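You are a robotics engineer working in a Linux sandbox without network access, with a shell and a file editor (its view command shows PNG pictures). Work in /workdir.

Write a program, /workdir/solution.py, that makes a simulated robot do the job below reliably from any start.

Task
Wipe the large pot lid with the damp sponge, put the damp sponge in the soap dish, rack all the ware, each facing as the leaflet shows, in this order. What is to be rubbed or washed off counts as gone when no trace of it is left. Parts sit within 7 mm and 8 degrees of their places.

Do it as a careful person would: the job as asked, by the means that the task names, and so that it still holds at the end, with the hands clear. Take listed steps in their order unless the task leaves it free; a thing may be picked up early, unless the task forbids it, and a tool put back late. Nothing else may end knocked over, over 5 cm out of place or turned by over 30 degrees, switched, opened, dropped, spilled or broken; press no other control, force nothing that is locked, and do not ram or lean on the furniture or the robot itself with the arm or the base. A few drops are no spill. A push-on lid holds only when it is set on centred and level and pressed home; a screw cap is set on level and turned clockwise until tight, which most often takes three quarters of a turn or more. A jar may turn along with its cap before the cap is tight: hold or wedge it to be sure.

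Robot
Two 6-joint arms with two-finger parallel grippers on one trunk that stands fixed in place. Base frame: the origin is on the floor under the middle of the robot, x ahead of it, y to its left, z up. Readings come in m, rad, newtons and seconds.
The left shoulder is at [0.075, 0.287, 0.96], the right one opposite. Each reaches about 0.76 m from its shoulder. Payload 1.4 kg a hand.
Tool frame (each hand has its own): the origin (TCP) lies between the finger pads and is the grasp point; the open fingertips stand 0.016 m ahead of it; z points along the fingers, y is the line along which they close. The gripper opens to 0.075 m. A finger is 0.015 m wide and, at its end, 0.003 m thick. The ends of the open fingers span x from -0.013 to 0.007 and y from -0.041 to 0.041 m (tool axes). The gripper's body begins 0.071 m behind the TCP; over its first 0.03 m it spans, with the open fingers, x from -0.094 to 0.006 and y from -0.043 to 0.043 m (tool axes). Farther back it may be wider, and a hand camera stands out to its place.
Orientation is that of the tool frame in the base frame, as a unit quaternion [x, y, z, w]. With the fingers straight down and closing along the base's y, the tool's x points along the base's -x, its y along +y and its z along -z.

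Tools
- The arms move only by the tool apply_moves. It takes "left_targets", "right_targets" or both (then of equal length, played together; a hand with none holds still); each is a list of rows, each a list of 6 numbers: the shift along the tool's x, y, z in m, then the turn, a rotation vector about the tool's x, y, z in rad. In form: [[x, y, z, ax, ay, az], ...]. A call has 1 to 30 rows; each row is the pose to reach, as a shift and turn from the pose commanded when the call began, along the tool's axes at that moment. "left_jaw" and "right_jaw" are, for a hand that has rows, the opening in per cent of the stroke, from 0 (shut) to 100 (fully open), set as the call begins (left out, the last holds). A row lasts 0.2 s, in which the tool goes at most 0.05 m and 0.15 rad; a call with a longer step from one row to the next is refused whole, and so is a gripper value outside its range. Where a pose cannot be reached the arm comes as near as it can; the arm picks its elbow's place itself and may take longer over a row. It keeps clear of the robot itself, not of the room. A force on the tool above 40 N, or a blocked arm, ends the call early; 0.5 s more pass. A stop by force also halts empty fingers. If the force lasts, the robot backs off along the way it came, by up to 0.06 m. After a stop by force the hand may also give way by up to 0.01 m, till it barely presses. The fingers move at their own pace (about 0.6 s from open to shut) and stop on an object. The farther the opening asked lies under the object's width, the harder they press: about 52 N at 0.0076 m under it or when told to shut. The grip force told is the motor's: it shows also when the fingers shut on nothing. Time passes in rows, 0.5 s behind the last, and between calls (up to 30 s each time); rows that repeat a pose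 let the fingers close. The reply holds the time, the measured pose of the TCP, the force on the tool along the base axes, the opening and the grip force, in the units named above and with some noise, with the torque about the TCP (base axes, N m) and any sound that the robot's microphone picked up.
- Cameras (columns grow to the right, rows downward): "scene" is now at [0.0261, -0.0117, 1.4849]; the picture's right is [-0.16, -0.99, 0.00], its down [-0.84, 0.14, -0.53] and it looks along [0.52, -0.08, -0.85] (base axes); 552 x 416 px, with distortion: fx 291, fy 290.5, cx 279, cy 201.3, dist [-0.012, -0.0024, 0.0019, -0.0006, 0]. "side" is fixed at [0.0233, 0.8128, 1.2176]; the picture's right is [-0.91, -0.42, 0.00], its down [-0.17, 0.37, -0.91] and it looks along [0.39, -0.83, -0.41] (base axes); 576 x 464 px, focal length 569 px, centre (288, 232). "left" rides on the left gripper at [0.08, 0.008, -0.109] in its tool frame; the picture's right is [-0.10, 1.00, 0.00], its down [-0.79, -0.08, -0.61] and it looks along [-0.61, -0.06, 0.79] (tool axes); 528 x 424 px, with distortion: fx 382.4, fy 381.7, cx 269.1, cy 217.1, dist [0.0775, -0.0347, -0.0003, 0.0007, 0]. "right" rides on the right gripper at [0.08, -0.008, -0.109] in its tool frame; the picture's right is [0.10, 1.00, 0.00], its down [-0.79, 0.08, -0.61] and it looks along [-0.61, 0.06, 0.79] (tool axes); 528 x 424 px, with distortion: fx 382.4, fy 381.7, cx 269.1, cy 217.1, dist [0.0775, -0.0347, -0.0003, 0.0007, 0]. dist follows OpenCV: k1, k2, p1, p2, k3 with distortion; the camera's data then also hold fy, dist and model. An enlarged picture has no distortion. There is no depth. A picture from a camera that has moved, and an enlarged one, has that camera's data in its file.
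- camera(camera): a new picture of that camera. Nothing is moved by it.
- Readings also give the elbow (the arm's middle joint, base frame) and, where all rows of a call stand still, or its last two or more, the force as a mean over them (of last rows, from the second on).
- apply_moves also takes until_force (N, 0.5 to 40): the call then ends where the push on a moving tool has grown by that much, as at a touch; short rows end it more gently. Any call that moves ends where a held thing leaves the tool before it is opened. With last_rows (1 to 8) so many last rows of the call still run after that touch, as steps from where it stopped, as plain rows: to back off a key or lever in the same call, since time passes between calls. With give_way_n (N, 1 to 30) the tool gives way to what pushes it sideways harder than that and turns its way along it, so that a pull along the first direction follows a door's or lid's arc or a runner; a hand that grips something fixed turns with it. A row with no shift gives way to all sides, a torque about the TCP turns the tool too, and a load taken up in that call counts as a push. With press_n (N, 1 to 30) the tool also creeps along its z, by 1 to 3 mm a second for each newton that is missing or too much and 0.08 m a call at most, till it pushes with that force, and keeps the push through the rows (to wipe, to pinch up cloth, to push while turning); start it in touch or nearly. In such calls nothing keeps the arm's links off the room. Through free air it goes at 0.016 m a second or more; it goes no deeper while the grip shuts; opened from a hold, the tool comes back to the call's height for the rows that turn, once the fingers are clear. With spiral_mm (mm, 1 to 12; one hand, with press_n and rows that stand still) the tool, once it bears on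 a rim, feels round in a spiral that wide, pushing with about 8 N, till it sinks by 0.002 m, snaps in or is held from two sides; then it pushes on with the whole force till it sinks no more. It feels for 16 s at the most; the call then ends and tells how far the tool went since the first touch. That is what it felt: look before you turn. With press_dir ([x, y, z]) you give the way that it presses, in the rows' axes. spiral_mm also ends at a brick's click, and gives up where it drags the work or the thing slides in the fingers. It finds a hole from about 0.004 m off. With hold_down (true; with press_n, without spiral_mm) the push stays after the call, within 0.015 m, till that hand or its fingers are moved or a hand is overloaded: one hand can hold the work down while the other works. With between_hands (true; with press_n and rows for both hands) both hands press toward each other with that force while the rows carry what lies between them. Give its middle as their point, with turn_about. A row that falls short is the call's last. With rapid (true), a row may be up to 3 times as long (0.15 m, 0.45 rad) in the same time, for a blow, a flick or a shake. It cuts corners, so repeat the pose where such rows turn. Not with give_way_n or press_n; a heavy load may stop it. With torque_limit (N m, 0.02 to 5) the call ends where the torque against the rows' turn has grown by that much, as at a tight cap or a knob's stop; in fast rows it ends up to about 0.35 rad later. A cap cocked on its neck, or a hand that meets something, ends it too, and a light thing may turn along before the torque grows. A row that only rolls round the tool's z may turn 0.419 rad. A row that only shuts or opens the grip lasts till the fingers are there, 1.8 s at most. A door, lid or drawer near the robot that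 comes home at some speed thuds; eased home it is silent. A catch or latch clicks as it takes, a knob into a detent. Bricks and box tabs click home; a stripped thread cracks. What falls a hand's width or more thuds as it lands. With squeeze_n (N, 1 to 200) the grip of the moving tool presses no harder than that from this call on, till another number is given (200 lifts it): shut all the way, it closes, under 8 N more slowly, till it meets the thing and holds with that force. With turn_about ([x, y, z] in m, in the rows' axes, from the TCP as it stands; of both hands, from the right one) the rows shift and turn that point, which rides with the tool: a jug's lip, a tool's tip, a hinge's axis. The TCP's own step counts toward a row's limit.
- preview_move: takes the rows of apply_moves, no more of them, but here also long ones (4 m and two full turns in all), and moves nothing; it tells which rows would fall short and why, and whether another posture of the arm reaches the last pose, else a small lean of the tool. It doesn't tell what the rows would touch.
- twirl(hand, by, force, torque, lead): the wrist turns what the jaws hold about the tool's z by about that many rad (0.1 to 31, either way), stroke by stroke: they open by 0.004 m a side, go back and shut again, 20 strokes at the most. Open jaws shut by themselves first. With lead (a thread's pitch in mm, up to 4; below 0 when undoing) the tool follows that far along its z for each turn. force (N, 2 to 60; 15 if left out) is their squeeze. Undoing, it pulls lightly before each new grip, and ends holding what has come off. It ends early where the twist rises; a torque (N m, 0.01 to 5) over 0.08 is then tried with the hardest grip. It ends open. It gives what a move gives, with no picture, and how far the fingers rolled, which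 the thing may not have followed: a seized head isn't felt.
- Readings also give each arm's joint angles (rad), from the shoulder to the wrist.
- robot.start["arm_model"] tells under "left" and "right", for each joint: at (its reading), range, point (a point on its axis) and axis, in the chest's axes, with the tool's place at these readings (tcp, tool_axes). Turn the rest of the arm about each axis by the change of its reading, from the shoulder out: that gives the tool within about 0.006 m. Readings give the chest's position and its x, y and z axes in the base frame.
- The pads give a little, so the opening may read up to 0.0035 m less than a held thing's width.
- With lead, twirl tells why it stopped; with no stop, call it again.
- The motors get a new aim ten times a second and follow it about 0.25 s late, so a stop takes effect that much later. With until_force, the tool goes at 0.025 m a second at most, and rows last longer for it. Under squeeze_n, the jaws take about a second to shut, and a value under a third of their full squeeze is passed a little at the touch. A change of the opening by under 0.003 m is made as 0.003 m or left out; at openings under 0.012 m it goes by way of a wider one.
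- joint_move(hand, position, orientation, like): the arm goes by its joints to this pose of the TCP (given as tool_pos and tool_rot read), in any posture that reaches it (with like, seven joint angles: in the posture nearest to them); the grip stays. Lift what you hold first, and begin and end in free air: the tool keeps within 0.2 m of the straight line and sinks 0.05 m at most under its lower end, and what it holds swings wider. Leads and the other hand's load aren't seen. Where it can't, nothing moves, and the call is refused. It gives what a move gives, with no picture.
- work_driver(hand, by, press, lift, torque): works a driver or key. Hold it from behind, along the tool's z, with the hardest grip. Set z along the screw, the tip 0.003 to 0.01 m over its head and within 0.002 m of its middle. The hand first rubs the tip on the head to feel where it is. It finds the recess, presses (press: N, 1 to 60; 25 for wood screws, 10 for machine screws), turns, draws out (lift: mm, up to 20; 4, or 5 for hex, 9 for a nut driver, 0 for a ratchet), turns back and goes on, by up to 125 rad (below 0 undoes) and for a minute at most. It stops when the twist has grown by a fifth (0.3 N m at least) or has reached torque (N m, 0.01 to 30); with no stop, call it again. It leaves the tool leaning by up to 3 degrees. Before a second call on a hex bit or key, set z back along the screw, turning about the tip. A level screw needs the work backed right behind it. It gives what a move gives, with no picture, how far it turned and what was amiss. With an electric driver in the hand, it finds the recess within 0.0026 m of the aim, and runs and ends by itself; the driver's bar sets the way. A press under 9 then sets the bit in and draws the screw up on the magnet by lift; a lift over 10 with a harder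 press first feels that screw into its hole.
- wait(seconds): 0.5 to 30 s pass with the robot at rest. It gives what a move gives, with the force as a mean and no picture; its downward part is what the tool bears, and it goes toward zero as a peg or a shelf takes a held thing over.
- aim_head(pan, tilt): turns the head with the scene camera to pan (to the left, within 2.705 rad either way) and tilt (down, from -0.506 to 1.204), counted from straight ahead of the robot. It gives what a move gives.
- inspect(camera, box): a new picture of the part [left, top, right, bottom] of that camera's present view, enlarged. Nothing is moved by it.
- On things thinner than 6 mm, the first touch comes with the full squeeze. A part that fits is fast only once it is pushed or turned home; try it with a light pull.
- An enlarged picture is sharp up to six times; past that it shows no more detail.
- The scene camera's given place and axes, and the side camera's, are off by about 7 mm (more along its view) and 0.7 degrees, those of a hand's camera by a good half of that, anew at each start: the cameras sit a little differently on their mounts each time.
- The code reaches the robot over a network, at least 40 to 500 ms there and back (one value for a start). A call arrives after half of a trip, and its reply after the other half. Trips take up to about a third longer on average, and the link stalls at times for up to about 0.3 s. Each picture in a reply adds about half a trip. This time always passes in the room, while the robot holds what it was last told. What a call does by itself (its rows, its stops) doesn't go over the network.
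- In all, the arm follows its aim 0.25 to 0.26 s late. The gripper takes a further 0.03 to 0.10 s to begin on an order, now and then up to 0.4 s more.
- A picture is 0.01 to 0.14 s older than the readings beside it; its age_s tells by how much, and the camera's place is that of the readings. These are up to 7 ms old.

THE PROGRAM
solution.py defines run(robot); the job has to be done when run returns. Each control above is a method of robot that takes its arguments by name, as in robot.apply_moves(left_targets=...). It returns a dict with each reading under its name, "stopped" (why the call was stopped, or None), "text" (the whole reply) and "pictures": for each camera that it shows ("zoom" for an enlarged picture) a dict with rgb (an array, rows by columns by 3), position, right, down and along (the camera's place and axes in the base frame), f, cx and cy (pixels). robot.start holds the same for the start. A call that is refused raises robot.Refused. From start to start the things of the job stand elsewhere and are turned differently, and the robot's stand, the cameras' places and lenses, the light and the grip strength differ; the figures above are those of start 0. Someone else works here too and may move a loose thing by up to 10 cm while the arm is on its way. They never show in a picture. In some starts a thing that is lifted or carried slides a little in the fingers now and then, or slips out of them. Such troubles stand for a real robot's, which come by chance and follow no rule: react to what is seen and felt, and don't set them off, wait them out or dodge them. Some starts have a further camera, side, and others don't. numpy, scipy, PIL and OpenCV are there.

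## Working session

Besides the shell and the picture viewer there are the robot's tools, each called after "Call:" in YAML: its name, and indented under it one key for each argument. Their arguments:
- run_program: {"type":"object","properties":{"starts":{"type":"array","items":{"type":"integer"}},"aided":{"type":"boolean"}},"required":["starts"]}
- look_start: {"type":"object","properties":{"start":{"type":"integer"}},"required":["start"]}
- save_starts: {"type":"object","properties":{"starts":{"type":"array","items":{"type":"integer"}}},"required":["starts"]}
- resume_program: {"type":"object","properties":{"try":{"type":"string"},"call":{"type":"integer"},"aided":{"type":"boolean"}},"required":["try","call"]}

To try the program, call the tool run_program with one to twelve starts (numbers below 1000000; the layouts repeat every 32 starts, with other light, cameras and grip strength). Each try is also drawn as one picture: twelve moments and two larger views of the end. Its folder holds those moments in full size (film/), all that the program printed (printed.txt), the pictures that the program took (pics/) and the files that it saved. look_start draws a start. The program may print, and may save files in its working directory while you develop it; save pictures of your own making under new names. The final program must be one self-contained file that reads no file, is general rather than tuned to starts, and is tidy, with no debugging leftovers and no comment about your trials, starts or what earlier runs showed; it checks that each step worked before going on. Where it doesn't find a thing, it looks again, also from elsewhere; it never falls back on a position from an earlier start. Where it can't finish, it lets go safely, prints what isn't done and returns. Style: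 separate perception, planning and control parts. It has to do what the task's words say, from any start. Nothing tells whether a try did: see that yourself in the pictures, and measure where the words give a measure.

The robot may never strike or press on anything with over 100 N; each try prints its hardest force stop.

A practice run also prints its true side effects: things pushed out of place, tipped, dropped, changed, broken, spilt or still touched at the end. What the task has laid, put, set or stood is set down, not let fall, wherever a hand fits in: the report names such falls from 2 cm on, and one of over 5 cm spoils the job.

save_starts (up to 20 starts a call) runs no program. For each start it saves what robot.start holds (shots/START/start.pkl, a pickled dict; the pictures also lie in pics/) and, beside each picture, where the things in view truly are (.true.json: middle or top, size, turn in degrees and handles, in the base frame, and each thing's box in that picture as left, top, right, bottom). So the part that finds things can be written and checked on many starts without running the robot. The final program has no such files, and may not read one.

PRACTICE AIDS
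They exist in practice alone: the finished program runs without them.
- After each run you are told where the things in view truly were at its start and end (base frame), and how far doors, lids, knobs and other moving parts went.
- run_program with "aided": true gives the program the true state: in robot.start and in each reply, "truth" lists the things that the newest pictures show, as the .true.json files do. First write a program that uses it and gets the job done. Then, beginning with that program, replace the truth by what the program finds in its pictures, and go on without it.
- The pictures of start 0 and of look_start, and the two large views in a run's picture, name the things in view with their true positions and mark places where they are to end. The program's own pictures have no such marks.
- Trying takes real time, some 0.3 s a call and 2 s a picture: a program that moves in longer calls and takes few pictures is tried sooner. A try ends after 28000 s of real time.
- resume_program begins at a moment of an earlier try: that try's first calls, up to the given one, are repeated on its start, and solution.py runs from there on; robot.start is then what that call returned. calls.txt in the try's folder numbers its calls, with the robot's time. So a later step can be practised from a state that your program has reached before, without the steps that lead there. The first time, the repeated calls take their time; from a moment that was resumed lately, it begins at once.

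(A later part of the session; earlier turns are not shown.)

View /workdir/pics/m.png

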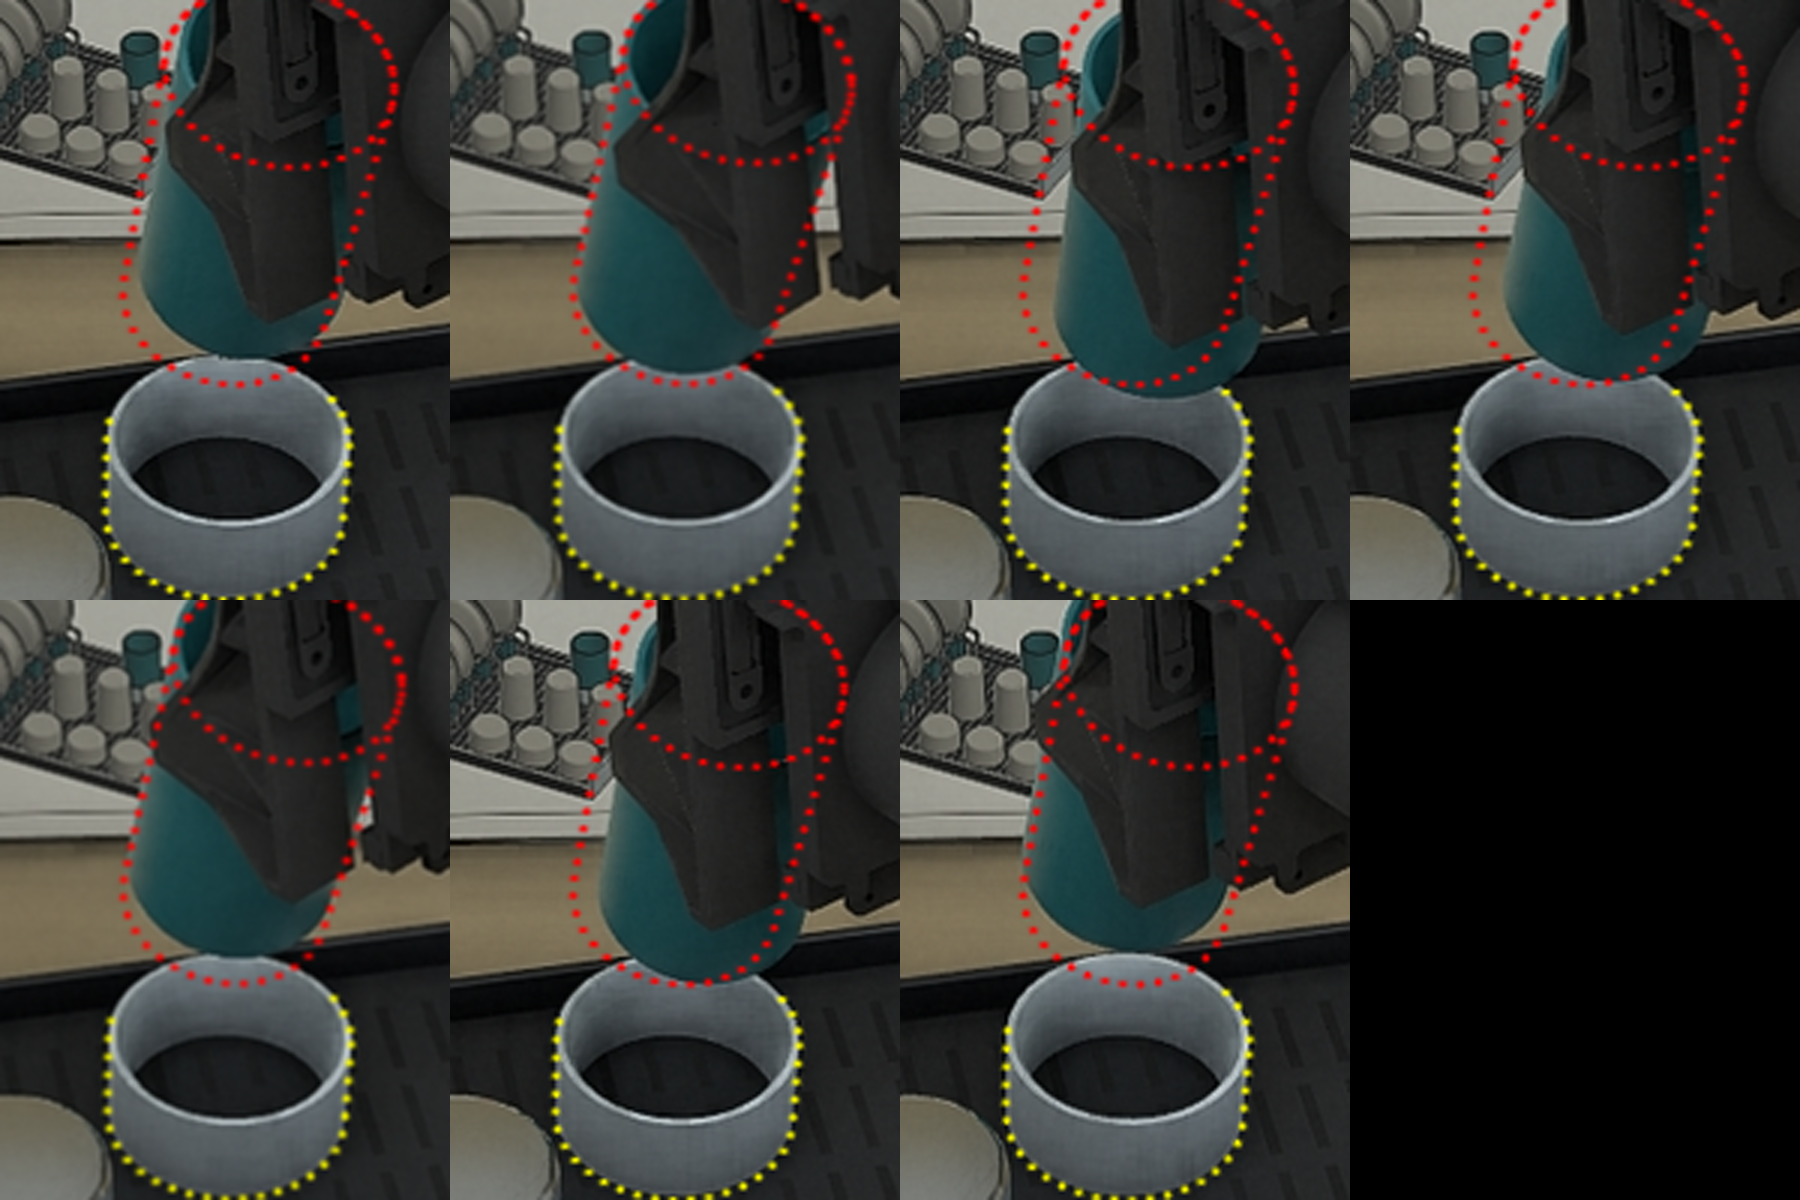

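```bash
cd /workdir; ls src; cat src/85_steps.py
```

```text
00_geometry.py
10_models.py
20_camera.py
30_things.py
40_kinematics.py
50_planning.py
60_grasps.py
65_strategy.py
70_control.py
80_workplace.py
85_steps.py
90_job.py
# ======================================================================================
# Control: taking things and putting them down
# ======================================================================================

LOOSE_GRIP, WRIST_PLAY = 5.0, 0.06


class Handler(Workplace):
    """Takes things and sets them down, and checks each of these steps."""

    def look_closely(self, hand, thing, reach):
        """Update a lying thing's pose from the hand's camera, unless too little of it shows."""
        view = self.arms[hand].look()
        carried_ = {arm.held: Thing(arm.held.kind, arm.at @ arm.in_hand) for arm in self.arms.values() if arm.held}
        for other in (carried_.get(other, other) for other in self.site.things if other is not thing):
            if view.project(other.at[:3, 3])[1] < view.project(thing.at[:3, 3])[1]:
                view.hide(other.parts)
        if view.shows(thing.parts) > 0.1:
            at = sight_lying(view, thing, reach)
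            if at is None:
                self.refuted.append(thing.at)
                raise Trouble(f"the {thing.kind.name} is not where it was")
            thing.at = at

    def check_grip(self, hand):
        arm = self.arms[hand]
        least, most = HANDLING[arm.held.kind].widths
        if not least < arm.opening < most:
            name, arm.held = arm.held.kind.name, None
            raise Trouble(f"the {name} is not in the fingers")
        if arm.held.kind is PLATE:
            arm.in_hand = plate_in_fingers(arm.in_hand, arm.opening)

    def still_holds(self, hand):
        arm = self.arms[hand]
        if arm.held and arm.opening <= HANDLING[arm.held.kind].widths[0]:
            arm.held = None
        return arm.held is not None

    def shut_on(self, move, gently=15.0):
        """Shut the fingers gently, then firmly; tells whether they have a good bite of the thing."""
        arm, handling = self.arms[move.hand], HANDLING[move.thing.kind]
        arm.settle()
        arm.grip(0.0, min(handling.squeeze, gently))
        TRACE("shut", arm, move.thing)
        if not max(handling.bite, handling.widths[0]) < arm.opening < handling.widths[1]:
            arm.grip(handling.jaw)
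            return False
        arm.held, arm.in_hand = move.thing, inverse(move.hold if move.thing.kind is PLATE else move.grasp)
        if move.thing.kind is not PLATE and handling.squeeze > 15.0:
            arm.grip(0.0, handling.squeeze)
        return True

    def grasp(self, move, depth=0.0, gently=15.0):
        """Close in on a thing, looking at it twice on the way, and shut the fingers on it; failing that, a little deeper."""
        hand, thing, arm = move.hand, move.thing, self.arms[move.hand]
        self.go(hand, ways_to_take(thing.at @ move.grasp)[0], HANDLING[thing.kind].jaw)
        self.look_closely(hand, thing, 0.02)
        for deeper in (0.0, 0.002, 0.004):
            arm.follow(ways_to_take(thing.at @ move.grasp)[2 if deeper else 1:3], 0.1)
            arm.settle(0.0015)
            self.look_closely(hand, thing, 0.014 if deeper else 0.009)
            entry, grasp = ways_to_take(thing.at @ move.grasp)[3:5]
            arm.follow([entry])
            arm.settle(0.002)
            if arm.feel(nudged(grasp, gap(grasp, entry) * (depth + deeper) / ENTRY_BACK)) > 0.013:
                break
            if self.shut_on(move, gently):
                return
        raise Trouble(f"the fingers do not get round the {thing.kind.name}")

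    def take(self, move):
        """Grasp and lift a thing.  A plate that does not line up with the fingers is put back and taken less deep."""
        arm, thing = self.arms[move.hand], move.thing
        for depth in (0.0, -0.0015, -0.003):
            if arm.held:
                self.put(move.hand, Seat(PLATE, thing.at, any_way_round=False))
            self.site.mishaps.append(thing.at @ move.grasp)
            self.grasp(move, depth)
            self.site.mishaps.pop()
            arm.follow([ways_to_take(thing.at @ move.grasp)[-1]], 0.05)
            arm.grip(0.0, HANDLING[thing.kind].squeeze)
            TRACE("lifted", arm, thing)
            self.check_grip(move.hand)
            if thing.kind is not PLATE or thing.astray or arm.opening < 0.003:
                return

    def look_at_held(self, hand):
        """Update a held thing's pose in the hand; gives the picture of the hand's camera."""
        arm = self.arms[hand]
        self.check_grip(hand)
        view = arm.look()
        if arm.held.kind is not SPONGE:
            views = [view, self.around((arm.at @ arm.in_hand)[:3, 3])]
            seen = sight_held([view.seen_from(arm.at) for view in views], arm.held.kind, arm.in_hand, arm.opening)
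            arm.in_hand = arm.in_hand if seen is None else seen
        return view

    def swivel(self, hand, angle):
        """Stand the held lid on its edge and, holding it loosely, turn the hand about its knob, till it is seen to have turned so far."""
        arm, lid = self.arms[hand], self.arms[hand].held
        wanted = inverse(swivelled(inverse(arm.in_hand), angle))
        for _ in range(3):
            merit, way = way_to_swivel(self.site, self.planner(hand), lid, inverse(arm.in_hand), angle + WRIST_PLAY * np.sign(angle))
            if merit == -np.inf:
                raise Trouble(f"there is no room to swivel the {lid.kind.name}")
            self.go(hand, way[0])
            arm.settle()
            self.check_grip(hand)
            if arm.feel(way[1]) > 0.012:
                raise Trouble(f"the {lid.kind.name} does not come down on the table")
            arm.grip(0.0, LOOSE_GRIP)
            TRACE("in", arm, lid, 0.0)
            arm.follow([way[2], way[3], way[3]], 0.04)
            arm.grip(0.0, BY_KNOB.squeeze)
            TRACE("in", arm, lid, 0.0)
            arm.in_hand = inverse(swivelled(inverse(arm.in_hand), 0.9 * angle))
            arm.follow([way[4], way[4]])
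            self.look_at_held(hand)
            angle = gap(wanted, arm.in_hand)[4]
            TRACE("swivelled", arm, lid, angle)
            if abs(angle) < 0.08:
                return

    def way_to(self, hand, seat):
        (merit,), (way,) = ways_to_seat(self.planner(hand), seat, inverse(self.arms[hand].in_hand)[None])
        if merit == -np.inf:
            raise Trouble(f"there is no way to the place of the {seat.kind.name}")
        return way

    def take_aim(self, hand, seat, way):
        """The way to a seat, corrected by a look at the held thing and at what is to bear it."""
        arm, was_in_hand, moved = self.arms[hand], self.arms[hand].in_hand, np.eye(4)
        view = self.look_at_held(hand)
        if seat.host:
            was = seat.host.at
            self.look_closely(hand, seat.host, 0.02)
            moved = seat.host.at @ inverse(was)
            seat.at = moved @ seat.at
        if seat.racked:
            for thing in self.site.things:
                view.hide(Thing(thing.kind, arm.at @ arm.in_hand).parts if thing is arm.held else thing.parts, margin=6)
            self.sight(hand, view, False)
        return moved @ way @ was_in_hand @ inverse(arm.in_hand)

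    def lower(self, hand, seat, way):
        """Go down a way by feel; tells whether the held thing got to its end.  For the last step a plate is held loosely."""
        arm = self.arms[hand]
        arm.follow(way[:2])
        arm.settle()
        for T in way[2:-2]:
            left = arm.feel(T, 10.0)
            TRACE("in", arm, arm.held, left)
            self.check_grip(hand)
            if left > 0.012:
                return False
        if seat.kind is PLATE:
            arm.grip(0.0, LOOSE_GRIP)
        left = arm.feel(way[-2], 10.0)
        TRACE("in", arm, arm.held, left)
        if seat.kind is not PLATE:
            self.check_grip(hand)
        return left < 0.012 and gap(arm.at, way[-2])[2] < 0.007 if seat.racked else left < (0.03 if seat.kind is PLATE else 0.012)

    def put(self, hand, seat):
        """Set the held thing on a seat.  A cup that was astray counts as such until a survey has seen it the right way up."""
        arm, thing = self.arms[hand], self.arms[hand].held
        for _ in range(4):
            way = self.way_to(hand, seat)
            self.go(hand, way[0])
            TRACE("hover", arm, thing)
            way = self.take_aim(hand, seat, way)
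            planner = self.planner(hand)
            if planner.ease(way).min() < -0.1 or planner.room(way, hand_points(arm.opening)).min() < -0.002:
                continue
            if self.lower(hand, seat, way):
                thing.at, thing.seat = (seat.rest, seat) if seat.racked else (way[-2] @ arm.in_hand, None)
                if thing.kind is PLATE and not seat.racked:
                    thing.at = seat.at
                thing.astray = not seat.racked and (toppled(thing.at) or thing.astray and thing.kind in CUPS)
                return self.let_go(hand, way[-1])
            self.site.mishaps.append(way[-2])
            arm.grip(0.0, HANDLING[thing.kind].squeeze)
            arm.follow([shift(0.0, 0.0, way[0][2, 3] - arm.at[2, 3]) @ arm.at], 0.04)
            if seat.racked and barely_held(thing.kind, inverse(arm.in_hand)):
                break
        raise Trouble(f"the {thing.kind.name} does not go into its place")

    def let_go(self, hand, *way_out):
        arm, thing = self.arms[hand], self.arms[hand].held
        arm.grip(max(HANDLING[thing.kind].release, arm.opening + 0.007))
        arm.held = None
        arm.follow(way_out, 0.05)
        TRACE("out", arm, thing)

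    def carry(self, move=None):
        if move is None:
            raise Trouble("a thing cannot be brought to its place")
        TRACE("move", move)
        self.park(*(hand for hand in HANDS if hand != move.hand))
        self.take(move)
        if angle := swivel_in(move.thing.kind, move.hold):
            self.swivel(move.hand, angle)
        self.put(move.hand, move.seat)

    def centre_in_dish(self, move):
        """Pinch the sponge lightly and shift it, barely lifted, so that it stays flat if it slips."""
        TRACE("move", move)
        arm, sponge = self.arms[move.hand], move.thing
        step = min(gap(move.seat.at @ spins_of(SPONGE), sponge.at), key=norm)
        self.grasp(move, gently=ABOVE_RIM.squeeze)
        there = nudged(arm.at, step)
        for poses in (shift(0.0, 0.0, 0.006) @ np.array([arm.at, there]), [there]):
            arm.follow(poses, 0.03)
            arm.settle()
            TRACE("lifted", arm, sponge)
        sponge.at = nudged(sponge.at, step)
        self.let_go(move.hand, there @ shift(0.0, 0.0, -0.06))

    def set_down(self, hand):
        """Get rid of a held thing: on the nearest spot with room and reach to spare, or else on whatever lies under it."""
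        arm, thing = self.arms[hand], self.arms[hand].held
        thing.at = arm.at @ arm.in_hand
        planner = self.planner(hand)
        seats = [Seat(thing.kind, spot @ spin(Z, turn))
                 for spot in self.site.free_spots(thing, 0.03) for turn in ([0.0] if thing.kind.round else degrees(0, 150, 30))]
        try:
            if angle := swivel_in(thing.kind, inverse(arm.in_hand)):
                self.swivel(hand, -angle)
            hold = inverse(arm.in_hand)[None]
            self.put(hand, next(seat for least in (2.5, 0.5) for seat in seats if ways_to_seat(planner, seat, hold)[0][0] > least))
        except (Trouble, StopIteration):
            if self.still_holds(hand):
                lowest = min(part[:, 2].min() for part in Thing(thing.kind, arm.at @ arm.in_hand).parts)
                arm.follow([shift(0.0, 0.0, -lowest) @ arm.at], 0.025, until_force=8.0)
                self.let_go(hand, arm.at @ shift(0.0, 0.0, -0.05))

    def free_hands(self):
        """After trouble: empty both hands and get them clear of the things."""
        for hand in sorted(HANDS, key=lambda hand: not (self.arms[hand].held and self.arms[hand].held.kind is SPONGE)):
            arm = self.arms[hand]
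            if not self.still_holds(hand):
                arm.grip(max(arm.jaw, arm.opening + 0.012))
            if arm.at[2, 3] < 0.2:
                back = arm.at if arm.held else arm.at @ shift(0.0, 0.0, -0.03)
                arm.follow([back, shift(0.0, 0.0, 0.04) @ back], 0.05)
            if arm.held:
                self.set_down(hand)
            self.park(hand)
```

```bash
cd /workdir; cat src/90_job.py
```

```text
# ======================================================================================
# The job
# ======================================================================================

class Wiping:
    """One hand holds the large lid by its knob and turns it, the other rubs it with the sponge."""

    def __init__(self, handler, plan):
        self.handler, self.plan, self.swing = handler, plan, 0.0
        self.wiper, self.holder = handler.arms[plan.wiper], handler.arms[plan.holder]
        self.lid, self.sponge = handler.site.the(LARGE_LID), handler.site.the(SPONGE)
        plan.at = shift(*self.lid.at[:2, 3], 0.0) @ spin(Z, heading(plan.at))

    def knob_move(self):
        grasp = spin(Z, heading(self.plan.at) + self.swing - heading(self.lid.at)) @ self.plan.knob_grasp
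        return Move(0.0, self.plan.holder, self.lid, grasp, grasp)

    def take_up(self):
        """Take the sponge, by way of a rest on the lid if it cannot be taken in the right hold where it lies; then the knob."""
        handler, site, plan = self.handler, self.handler.site, self.plan
        move = grip_for_wiping(site, self.sponge, plan)
        if move is None or move.merit < GOOD:
            handler.carry(*plan_moves(site, [self.sponge], seat_on_dome(self.lid, heading(plan.at)))[:1])
            handler.park(plan.holder)
            move = grip_for_wiping(site, self.sponge, plan)
        if move is None:
            raise Trouble("the sponge is not yet where the wiping hand can take it")
        handler.take(move)
        self.wiper.in_hand = inverse(plan.hold)
        handler.go(plan.wiper, plan.aside(0.12))
        handler.grasp(self.knob_move())

    def swing_to(self, angle):
        self.holder.follow(self.plan.on_knob(np.linspace(self.swing, angle, 5)[1:]), 0.1)
        self.holder.settle(0.002)
        self.swing = angle

    def turn_lid(self, facing):
        """Turn the lid, stroke by stroke, until this angle of it faces the wiping hand."""
        left = np.angle(np.exp(1j * (heading(self.plan.at) - facing - heading(self.lid.at))))
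        while abs(left) > 0.04:
            stroke = np.clip(self.swing + left, -WIPE_SWING, WIPE_SWING) - self.swing
            if abs(stroke) > 0.04:
                self.swing_to(self.swing + stroke)
                left, self.lid.at = left - stroke, self.plan.at @ spin(Z, heading(self.lid.at) + stroke - heading(self.plan.at))
            else:
                self.holder.grip(BY_KNOB.release)
                self.holder.held = None
                self.swing_to(-self.swing)
                self.handler.look_closely(self.plan.holder, self.lid, 0.02)
                self.holder.follow([self.lid.at @ self.knob_move().grasp])
                if not self.handler.shut_on(self.knob_move()):
                    raise Trouble("the knob is not in the fingers")
        self.handler.check_grip(self.plan.holder)

    def rub(self, depth):
        plan = self.plan
        self.wiper.follow([plan.stroke(0.0, 0.025), plan.stroke(0.0, 0.004)], 0.15)
        there_and_back = WIPE_ARC * np.array([0.0] + 2 * [0.5, 1.0, 0.5, 0.0, -0.5, -1.0, -0.5, 0.0])
        rubbed = self.wiper.follow(plan.stroke(there_and_back, -depth), 0.11)
        TRACE("rubbed", self.wiper, self.sponge)
        self.wiper.follow([plan.stroke(0.0, 0.025)], 0.15)
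        self.handler.check_grip(plan.wiper)
        if not rubbed:
            raise Trouble("the sponge was stopped on the lid")

    def clean(self):
        """Rub along the stain and beyond its ends; while any of it shows, all round the lid."""
        along, around = [(degrees(-45, 45, 45), 0.008), (degrees(-66, 66, 44), 0.011)], [(degrees(-160, 160, 40), 0.011)]
        for rounds in [along] * self.handler.site.stain_seen + [around]:
            for facings, depth in rounds:
                now = np.angle(np.exp(1j * (heading(self.plan.at) - heading(self.lid.at))))
                for facing in facings if now < 0 else facings[::-1]:
                    self.turn_lid(facing)
                    self.rub(depth)
                self.wiper.follow([self.plan.aside(0.08)], 0.15)
                TRACE("seen", is_clean(self.holder.look(), self.lid, self.holder.at))
            if is_clean(self.holder.look(), self.lid, self.holder.at):
                return
        raise Trouble("the stain does not come off")

    def finish(self):
        self.handler.let_go(self.plan.holder, self.holder.at @ shift(0.0, 0.0, -0.06))
        self.handler.park(self.plan.holder)


class Job(Handler):
    def __init__(self, robot):
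        super().__init__(robot)
        self.wiped = False
        self.troubles = (Trouble, robot.Refused, ValueError, cv2.error)  # the last two: a fit or search had nothing to work on

    def recover(self):
        """Empty the hands, get them clear and look again."""
        for _ in range(3):
            try:
                self.free_hands()
                return self.site.drainer is None or self.survey()
            except self.troubles as trouble:
                print(f"More trouble: {trouble}.")
                TRACE("trouble", trouble)
        raise Trouble("the hands do not get clear")

    def attempt(self, step, tries):
        """Do a step; after trouble, recover and start it anew."""
        for _ in range(tries):
            try:
                step()
                return True
            except self.troubles as trouble:
                print(f"Trouble: {trouble}.")
                TRACE("trouble", trouble)
                self.recover()
        return False

    def get_ready(self):
        self.park()
        self.find_drainer()
        self.survey()
        for hand in HANDS:
            self.calibrate(hand)
        if missing_from(self.site.things):
            self.survey()

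    def wipe_lid(self):
        site = self.site
        if site.the(LARGE_LID).astray:
            self.carry(*righting_moves(site, site.the(LARGE_LID)))
            self.survey()
        lid, sponge, plan = site.the(LARGE_LID), site.the(SPONGE), plan_wipe(site)
        TRACE("wipe", plan)
        if covers(plan.at, sponge):
            self.carry(move_aside(site, sponge, plan))
        if norm(gap(plan.at, lid.at)[:2]) > 0.001:
            self.carry(direct_move(site, lid, seat_on_table(LARGE_LID, plan.at)))
            self.survey()
            if norm(gap(plan.at, site.the(LARGE_LID).at)[:2]) > 0.015:
                raise Trouble("the large lid is not where it was put")
        wiping = Wiping(self, plan)
        wiping.take_up()
        wiping.clean()
        self.wiped = True
        wiping.finish()
        seat = seat_in_dish(site.the(DISH))
        if ways_to_seat(self.planner(plan.wiper), seat, plan.hold[None])[0][0] < GOOD:
            seat = seat_on_dome(wiping.lid, heading(plan.at))
        self.put(plan.wiper, seat)
        if seat.host.kind is DISH:
            self.survey()

    def put_sponge_away(self):
        """Bring the sponge into the dish; there, set it nearer the middle if it is off."""
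        site = self.site
        for _ in range(3):
            sponge, seat = site.the(SPONGE), seat_in_dish(site.the(DISH))
            if not site.sponge_is_in_dish():
                self.carry(*plan_moves(site, [sponge], seat)[:1])
            elif move := not is_centred(sponge, seat.host) and move_in_dish(site, sponge, seat):
                self.centre_in_dish(move)
            else:
                return
            self.survey()
        if not site.sponge_is_in_dish():
            raise Trouble("the sponge is not in the soap dish")

    def shove_drainer(self, shove):
        TRACE("pull", shove)
        way = way_to_shove(self.site, shove)
        if way is None:
            raise Trouble("no hand gets at the drainer to slide it")
        (hand, clear, ready, end), arm = way, self.arms[way[0]]
        self.go(hand, clear, 0.0)
        arm.settle()
        if got_there := arm.feel(ready) < 0.008:
            arm.drag(end)
            TRACE("drawn", arm)
            arm.follow([nudged(arm.at, 0.006 * gap(ready, end) / norm(gap(ready, end)))], 0.03)
        arm.follow([arm.at @ shift(0.0, 0.0, -0.06)], 0.04)
        if not got_there:
            raise Trouble("the fingers do not get at the drainer")

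    def draw_drainer_near(self, dish_at_first):
        """Where seats are at the edge of the arms' reach, make room for the drainer and slide it nearer."""
        for _ in range(10):
            pull = plan_pull(self.site, dish_at_first)
            if pull is None:
                return
            if moves := next_moves(self.site, [thing for thing in self.site.things if thing.astray and thing.kind in WARE]):
                self.carry(moves[0])
            elif ware := in_the_way(self.site, pull):
                self.carry(move_clear_of(self.site, pull, ware[0]))
            else:
                self.shove_drainer(pull)
            self.survey()
            TRACE("checkpoint", pull)

    def push_drainer_back(self):
        for _ in range(6):
            if self.site.drainer_is_displaced():
                self.shove_drainer(plan_push(self.site))
                self.survey()
                TRACE("checkpoint", None)

    def rack_one(self, move):
        self.carry(move)
        self.survey(move.thing if move.seat.racked else None)

    def rack_ware(self):
        dish_at_first = copy(self.site.the(DISH))
        self.attempt(lambda: self.draw_drainer_near(dish_at_first), 6)
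        tries = {(kind, astray): 8 if astray else 4 + 3 * kind.count for kind in WARE for astray in (False, True)}
        while moves := next_moves(self.site, [thing for kind in WARE for thing in self.site.loose(kind) if tries[kind, thing.astray]]):
            tries[moves[0].thing.kind, moves[0].thing.astray] -= 1
            self.attempt(lambda: self.rack_one(moves[0]), 1)
            TRACE("checkpoint", moves[0])
        self.attempt(self.push_drainer_back, 4)

    def left_undone(self):
        site = self.site
        return (["wiping the large lid"] * (not self.wiped) + ["putting the sponge in the soap dish"] * (not site.sponge_is_in_dish())
                + [f"racking a {seat.kind.name}" for seat in site.open_seats()] + ["racking the ware"] * (not site.seats)
                + [f"seating a {thing.kind.name} properly" for thing in site.things if thing.askew]
                + ["pushing the drainer back"] * bool(site.drainer_is_displaced()))

    def do(self):
        if (self.attempt(self.get_ready, 3) and self.attempt(lambda: self.wiped or self.wipe_lid(), 8)
                and (self.attempt(self.put_sponge_away, 4) or self.site.sponge_is_in_dish())):
            self.rack_ware()
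            if not self.site.sponge_is_in_dish():
                self.attempt(self.put_sponge_away, 4)


def run(robot):
    job = Job(robot)
    try:
        job.do()
    except job.troubles as trouble:
        print(f"Giving up: {trouble}.")
    undone = job.left_undone()
    print(f"Not done: {'; '.join(undone)}." if undone else "The job is done.")
```

```bash
cd /workdir; cat src/60_grasps.py; cat runs/066_start245/printed.txt; echo; cat runs/066_start202/printed.txt
```

```text
# ======================================================================================
# Planning: grasps and the ways into the seats
# ======================================================================================

LOOK_BACK, NEAR_BACK, ENTRY_BACK, LOOK_HEIGHT, LIFT = 0.11, 0.04, 0.022, 0.105, 0.06


@dataclass
class Handling:
    """How a kind of thing is taken; grasps and holds are tool poses in the thing's frame."""
    grasps: np.ndarray  # as the fingers shut
    holds: np.ndarray  # once the thing hangs in them
    costs: np.ndarray
    jaw: float  # the opening on the way in
    widths: tuple  # the openings that tell that it is held
    release: float  # the opening that lets it go, at least
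    squeeze: float
    bite: float = 0.0  # the least opening at which the first touch is deep enough


def from_above(heights, leans, best, *rest):
    """Grasps that pinch a thing's axis at these heights, the lower the better, with the hand leaning by these degrees."""
    heights, leans = (grid.ravel() for grid in np.meshgrid(heights, leans, indexing="ij"))
    grasps = tool_pose(np.outer(heights, Z), 0.0, np.radians(leans)) @ inverse(PADS)
    return Handling(grasps, grasps, np.abs(leans - best) / 90 + 150 * (heights - heights.min()), *rest)


def swivelled(hold, angle):
    """A hold after the hand has turned by this angle about the line between its pads."""
    return hold @ PADS @ spin(-Y, angle) @ inverse(PADS)


def swivel_in(kind, hold):
    """How far a thing is swivelled in the fingers for this hold: the table keeps the hand from lying along a lid."""
    return np.radians(40) * (kind in LIDS) * (hold[..., 2, 2] > -0.35)


def by_knob():
    lid = from_above(KNOB_MIDDLE, (-39, -35, -30, -25, 0, 20, 35, 45, 52, 58, 92, 98), -35, 0.06, (0.024, 0.034), 0.046, 50.0)
    return replace(lid, grasps=swivelled(lid.holds, -swivel_in(LARGE_LID, lid.holds)))


def by_flange():
    """A plate is pinched by its flange from the side; as it is lifted it lines up with the fingers."""
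    tips, rolls = shift(0.0, 0.0, -FINGER_TIP), np.tile([-np.pi / 2, np.pi / 2], 3)
    slopes = np.repeat(np.radians([27, 30, 33]), 2)
    return Handling(tool_pose((-0.0585, 0.0, 0.0117), 0.0, np.pi / 2 - slopes, rolls) @ tips,
                    tool_pose((-0.0615, 0.0, FLANGE_Z), 0.0, np.pi / 2, rolls) @ tips,
                    np.repeat([0.0, 0.35, 1.0], 2), 0.017, (0.0008, 0.009), 0.012, 50.0, 0.005)


LEANS, BY_KNOB = range(-20, 61, 10), by_knob()
ABOVE_RIM = from_above(0.028, range(-20, 21, 10), 0, STROKE, (0.015, 0.06), 0.064, 3.0)  # for the sponge in the dish
HANDLING = {SPONGE: from_above((0.02, 0.03), range(-20, 41, 10), 0, STROKE, (0.015, 0.06), 0.064, 10.0),
            LARGE_LID: BY_KNOB, SMALL_LID: BY_KNOB, PLATE: by_flange(),
            TUMBLER: from_above(0.064, LEANS, 15, STROKE, (0.043, 0.06), 0.062, 15.0),
            BOWL: from_above(0.021, LEANS, 15, STROKE, (0.052, 0.067), 0.069, 15.0),
            CADDY: from_above(0.072, (*LEANS, 55, 65), 15, STROKE, (0.047, 0.06), 0.066, 40.0)}


def from_all_round(cup, near_top, near_foot):
    """Grasps for a cup that has fallen over."""
    leans = np.array([*range(-70, 71, 10), *range(90, 271, 15)])
    grasps = tool_pose(np.outer(np.where(leans < 90, near_top, near_foot), Z), 0.0, np.radians(leans)) @ shift(0.0, 0.0, -0.004)
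    return replace(HANDLING[cup], grasps=grasps, holds=grasps, costs=np.zeros(len(leans)))


RIGHTING = {TUMBLER: from_all_round(TUMBLER, 0.058, 0.03), BOWL: from_all_round(BOWL, 0.02, 0.015),
            CADDY: from_all_round(CADDY, 0.064, 0.03)}


def slant(at):
    """How far from level the fingers close on a cup that lies at this pose, as a sine."""
    return np.abs(at[..., 2, 1])


def barely_held(kind, hold):
    """Whether a cup has slid so far that the fingers have only its upper end."""
    return kind in CUPS and (hold @ PADS)[2, 3] > kind.height - 0.008


def spins_of(kind):
    """The turns about its own axis that leave a thing as it is."""
    return spin(Z, degrees(0, 355, 7.5 if kind.round else 180))


def ways_to_take(grasps):
    """For each grasp the tool poses from which to look, halfway, near, about to close in, at the thing, half lifted and lifted.

    Fingers that stand one above the other close in along the table.
    """
    back, along = grasps @ shift(0.0, 0.0, -LOOK_BACK), grasps[..., :3, 2]
    lowest = carried(back, hand_points(0.03))[..., 2].min(-1)
    look, near = shift(0.0, 0.0, np.maximum(LOOK_HEIGHT - lowest, 0.0)) @ back, grasps @ shift(0.0, 0.0, -NEAR_BACK)
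    entry = pose(None, -ENTRY_BACK * np.where(np.abs(grasps[..., 2:3, 1]) > 0.5, along * [1, 1, 0], along)) @ grasps
    return np.stack([look, (look + near) / 2, near, entry, grasps, shift(0.0, 0.0, LIFT / 2) @ grasps, shift(0.0, 0.0, LIFT) @ grasps], -3)


def ways_to_stand(seat, holds):
    """Tool poses (hovering, lined up, seated, withdrawn) that stand a held thing on a seat, and their costs."""
    seated, above = seat.at @ holds[:, None], seat.ridge - seat.at[2, 3]
    ways = [shift(0.0, 0.0, above + 0.04) @ seated, shift(0.0, 0.0, above + 0.015) @ seated, seated, seated @ shift(0.0, 0.0, -0.06)]
    return np.stack(ways, 2), 0.0


def ways_to_lay(seat, holds):
    """The same for a plate on the table: the hand slopes, so the far edge comes down first and the plate turns in the fingers."""
    tips = holds @ shift(0.0, 0.0, FINGER_TIP)
    tilts, axes = np.radians(28) + np.arcsin(tips[:, 2, 2]), np.cross(Z, tips[:, :3, 2])
    seated = seat.at @ nudged(tips, np.c_[0 * axes, axes * (tilts / norm(axes))[:, None]]) @ shift(0.0, 0.0, -FINGER_TIP)
    touching = shift(0.0, 0.0, -carried(seated @ inverse(holds), np.vstack(PLATE.parts))[..., 2].min(-1)) @ seated
    withdrawn = pose(None, -0.03 * seated[:, :3, 2] * [1.0, 1.0, 0.2]) @ seated
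    return np.stack([shift(0.0, 0.0, 0.04) @ touching, shift(0.0, 0.0, 0.015) @ touching, touching, seated, withdrawn], 1)[:, None], 0.0


def ways_to_ring(seat, holds):
    """The same for the cutlery cup: tipped toward the hand, it dips the low edge of its foot into the ring and slides home.

    Where the reach is short, it goes all the way down tipped, and rights itself.
    """
    outward = (holds[:, None, :3, 2] - holds[:, None, :3, 0]) * [1, 1, 0]
    outward, last = outward / norm(outward)[..., None], degrees(0, 12, 6)

    def tipped(angles, out, up):
        rise = np.outer(up + seat.kind.radius * np.sin(angles), Z)
        return seat.at @ pose(matrix(np.cross(outward, Z) * angles[:, None]), out * outward + rise) @ holds[:, None]

    first, above, seated = np.full(len(last), np.radians(13)), seat.ridge - seat.at[2, 3], tipped(last, 0.0, 0.0)
    ways = [tipped(first, 0.005, above + 0.04), tipped(first, 0.005, above + 0.012), tipped(first, 0.005, above - 0.008),
            tipped(first, -0.008, above - 0.011), tipped((first + last) / 2, -0.004, above - 0.02), seated, seated @ shift(0.0, 0.0, -0.06)]
    return np.stack(ways, 2), 6 * last


def ways_to_slot(seat, holds):
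    """The same for a lid or plate: its rim dips between the wires, moves up to the rear one and goes down.

    Where the reach is short, it leans; a plate then goes as deep as the slot lets it, and for the rest turns in the fingers.
    """
    flange = seat.at @ shift(0.0, 0.0, FLANGE_Z if seat.kind is PLATE else 0.0)
    rear, foot = flange[:3, 2] * (1 if seat.kind is PLATE else -1), pose(None, flange[:3, 3] - seat.kind.radius * Z)
    leans, axis, depth = degrees(3, 21 if seat.kind is PLATE else 9, 3), np.cross(rear, Z), WIRE_Z - foot[2, 3]
    play = np.minimum(leans, np.radians(6 if seat.kind is PLATE else 9))

    def leaning(angles, down=depth, across=0.0):
        return (pose(None, np.multiply.outer(depth - down, Z) + across * rear) @ foot @ spin(axis, angles) @ inverse(foot)
                @ seat.at @ holds[:, None])

    seated = nudged(leaning(play) @ PINCH, np.outer(leans - play, np.r_[0, 0, 0, axis])) @ inverse(PINCH)
    free = np.clip(0.005 / np.tan(leans), 0.017, depth - 0.008)
    ways = [leaning(leans, down, -0.006) for down in (-0.046, -0.016, 0.01)]
    ways += [leaning(leans, np.minimum(free, 0.022)), leaning(leans, free), seated, seated @ shift(0.0, 0.0, -0.05)]
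    return np.stack(ways, 2), 2 * (leans - leans[0]) + 3 * (leans - play)


def merits(planner, ways, opening):
    """How good each way is, up to 3, by reach, clearance and past failures; minus infinity where it cannot be gone."""
    ease, body, ample = planner.ease(ways).min(-1), hand_points(opening), 0.018
    room = np.where(ease > 0, ample, 0.0)
    for stretch in (ways[..., -3:, :, :], ways[..., :-3, :, :]):
        if stretch[room > 0.002].size:
            room[room > 0.002] = np.minimum(room[room > 0.002], planner.room(stretch[room > 0.002], body, ample).min(-1))
    failures = sum((norm(((ways - T) * [0.04, 0.04, 0.04, 1.0]).reshape(ways.shape[:-2] + (16,))) < 0.012).any(-1) for T in planner.mishaps)
    return np.where(room > 0.002, np.minimum(ease / 0.3, 1.0) + 2 * room / ample - 0.6 * failures, -np.inf)


def ways_to_seat(planner, seat, holds):
    """For each hold, the merit and the tool poses of the best way to bring the thing to its seat."""
    if seat.any_way_round:
        scores, ways = ways_to_seat(planner, replace(seat, any_way_round=False), spins_of(seat.kind) @ holds[0])
        return np.full(len(holds), scores.max()), [ways[scores.argmax()]] * len(holds)
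    plain = ways_to_lay if seat.kind is PLATE else ways_to_stand
    ways, costs = {WIRE_Z: ways_to_slot, RING_TOP: ways_to_ring}.get(seat.ridge, plain)(seat, holds)
    scores = merits(planner, ways, HANDLING[seat.kind].release) - costs
    return scores.max(1), ways[np.arange(len(holds)), scores.argmax(1)]


Trouble: the sponge was stopped on the lid.
Trouble: there is no way to the place of the cutlery cup.
Trouble: there is no way to the place of the cutlery cup.
Trouble: the cutlery cup does not go into its place.
Not done: racking a cutlery cup.

Trouble: the fingers do not get round the plate.
Trouble: the fingers do not get round the plate.
Trouble: the right arm did not get to its goal, stopped in row 7 (right hand): the held thing left the tool.
Not done: racking a tumbler.
```

```bash
cd /workdir; ls runs/066_start245 runs/066_start202; wc -l runs/066_start245/calls.txt; grep -n "left the tool" runs/066_start202/calls.txt | cut -c1-300; head -5 runs/066_start245/calls.txt | cut -c1-400; cat src/70_control.py
```

```text
runs/066_start202:
calls.txt
film
film.png
pics
printed.txt
solution.py

runs/066_start245:
calls.txt
film
film.png
pics
printed.txt
solution.py
1457 runs/066_start245/calls.txt
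1 3.7 s apply_moves
2 7.0 s apply_moves
3 7.2 s camera
4 8.5 s inspect
5 8.8 s inspect
# ======================================================================================
# Control: one arm
# ======================================================================================

class Arm:
    """One arm's readings and moves.  Poses are true poses of the tool in the world."""

    FRICTION = np.array([0.0005, 0.004, 0.0, 0.01, 0.007, 0.008])  # how far each joint trails its command

    def __init__(self, robot, hand, base):
        self.robot, self.hand = robot, hand
        self.note(robot.start)
        mount = inverse(forward(hand, self.q)) @ View(robot.start["pictures"][hand]).told
        self.calibration = Calibration(hand, base, mount)
        self.aim, self.command, self.lead, self.trim = self.q, self.q, np.zeros(6), np.zeros(6)
        self.jaw, self.adrift = STROKE, False
        self.held, self.in_hand = None, None  # a thing, and its pose in the tool frame

    def note(self, reply):
        self.q = np.array(reply[f"{self.hand}_joint angles"])[JOINTS]
        self.opening, self.force = reply[f"{self.hand}_opening"], np.array(reply[f"{self.hand}_wrist_force"])
        self.stopped, self.fell_short = reply.get("stopped"), "out of reach" in reply.get("text", "")

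    @property
    def at(self):
        return self.calibration.tool(self.q)

    @property
    def miss(self):
        return norm(gap(forward(self.hand, self.aim), forward(self.hand, self.q))[:3])

    def play(self, qs, jaw=None, **options):
        """Run through joint readings, a row for each, with the joints' friction made up for."""
        self.jaw = self.jaw if jaw is None else float(np.clip(jaw, 0.0, STROKE))
        commands = [self.command]
        for q in qs:
            self.lead = np.clip(self.lead + 3 * (q - self.aim), -self.FRICTION, self.FRICTION)
            self.aim = q
            commands.append(q + self.lead + self.trim)
        for first in range(0, len(qs), 30):
            tools = forward(self.hand, commands[first:first + 31])
            relative = inverse(tools[0]) @ tools[1:]
            rows = np.c_[relative[:, :3, 3], rotvec(relative[:, :3, :3])].tolist()
            self.note(self.robot.apply_moves(**{f"{self.hand}_targets": rows, f"{self.hand}_jaw": 100 * self.jaw / STROKE}, **options))
            self.command, self.adrift = commands[first + len(rows)], self.adrift or self.fell_short
            if self.stopped:
                way = np.vstack([np.linspace(a, b, 30) for a, b in zip(commands[first:first + 30], commands[first + 1:])])
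                self.command = way[norm(forward(self.hand, way)[:, :3, 3] - forward(self.hand, self.q)[:3, 3]).argmin()]
                self.aim, self.adrift = self.command - self.lead - self.trim, True
                return False
        return True

    def anchor(self):
        """After a stop the commanded pose is known only roughly; in free air, set it afresh."""
        if self.adrift:
            T = forward(self.hand, self.q)
            try:
                self.note(self.robot.joint_move(hand=self.hand, position=T[:3, 3].tolist(), like=np.insert(self.q, 2, 0.0).tolist(),
                                                orientation=Rotation.from_matrix(T[:3, :3]).as_quat().tolist()))
            except self.robot.Refused:
                return
            self.aim = self.command = backward(self.hand, T)[0]
            self.lead, self.trim, self.adrift = np.zeros(6), np.zeros(6), False

    def settle(self, tolerance=0.001, tries=4):
        """Correct the command until the tool is at its aim."""
        for _ in range(tries):
            miss = gap(forward(self.hand, self.aim), forward(self.hand, self.q))
            if norm(miss[:3]) < tolerance and norm(miss[3:]) < 10 * tolerance:
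                return
            short = np.clip(self.aim - self.q, -0.05, 0.05)
            self.trim = self.trim + 0.7 * short
            self.lead = np.clip(self.lead + [0.0, 0.5, 0.0, 1.0, 1.0, 1.0] * short, -self.FRICTION, self.FRICTION)
            self.play([self.aim])

    def follow(self, poses, speed=0.06, jaw=None, **options):
        """Move on straight lines through poses, at about this speed (m/s); tells whether it got there."""
        last, qs = self.calibration.tool(self.aim), []
        for T in poses:
            step = gap(T, last)
            count = int(np.ceil(max(norm(step[:3]), 0.2 * norm(step[3:]), 1e-4) / (0.2 * speed)))
            qs += list(self.calibration.joints(between(last, T, count))[0])
            last = T
        return self.play(subdivided(self.hand, [self.aim] + qs, 0.035, 0.11), jaw, **options)

    def feel(self, T, force=8.0):
        """Move to a pose unless something is in the way; gives the distance that is left."""
        left = norm(gap(T, self.at)[:3])
        for _ in range(3):
            before, arrived = left, self.follow([T], 0.025, until_force=force)
            left = norm(gap(T, self.at)[:3])
            if arrived or left < 0.005 or left > before - 0.004:
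                break
        return left

    def drag(self, T):
        """Slide something along the table until the tool is at a pose; the aim runs ahead as far as the soft arm trails it."""
        lead, least, most = np.zeros(6), [-0.06, -0.06, -0.01, -0.3, -0.3, -0.3], [0.06, 0.06, 0.04, 0.3, 0.3, 0.3]
        for goal in [*between(self.at, T, 1 + int(norm(gap(T, self.at)[:3]) / 0.006)), *[T] * 12]:
            there, stuck = norm(gap(T, self.at)[:2]) < 0.003, norm(self.force) > 27.0
            if there or stuck or not self.follow([nudged(goal, lead)], 0.025, until_force=15.0):
                return
            TRACE("dragged", self, goal)
            lead = np.clip(lead + 0.4 * gap(goal, self.at), least, most)

    def travel(self, way, jaw=None):
        """Go along a planned way, slowly at both ends."""
        qs = subdivided(self.hand, np.vstack([self.aim, way[1:]]), 0.033, 0.11)
        ends = np.vstack([self.aim, qs])
        rows = np.vstack([(ends[0] + ends[1]) / 2, qs[:-1], (ends[-2] + ends[-1]) / 2, qs[-1], qs[-1]])
        if not self.play(rows, jaw) or self.miss > 0.035:
            raise Trouble(f"the {self.hand} arm did not get to its goal, {str(self.stopped or 'it fell short').split(';')[0]}")

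    def grip(self, opening, squeeze=None):
        self.play([self.aim], opening, **({} if squeeze is None else {"squeeze_n": squeeze}))

    def look(self):
        """A picture from the hand's camera, with the hand masked out."""
        view = View(self.robot.camera(camera=self.hand)["pictures"][self.hand])
        view.hide(hand_parts(self.opening), self.calibration.mount(), 4 if self.calibration.mount_fit else 12)
        view.at = self.at @ self.calibration.mount()
        return view
```

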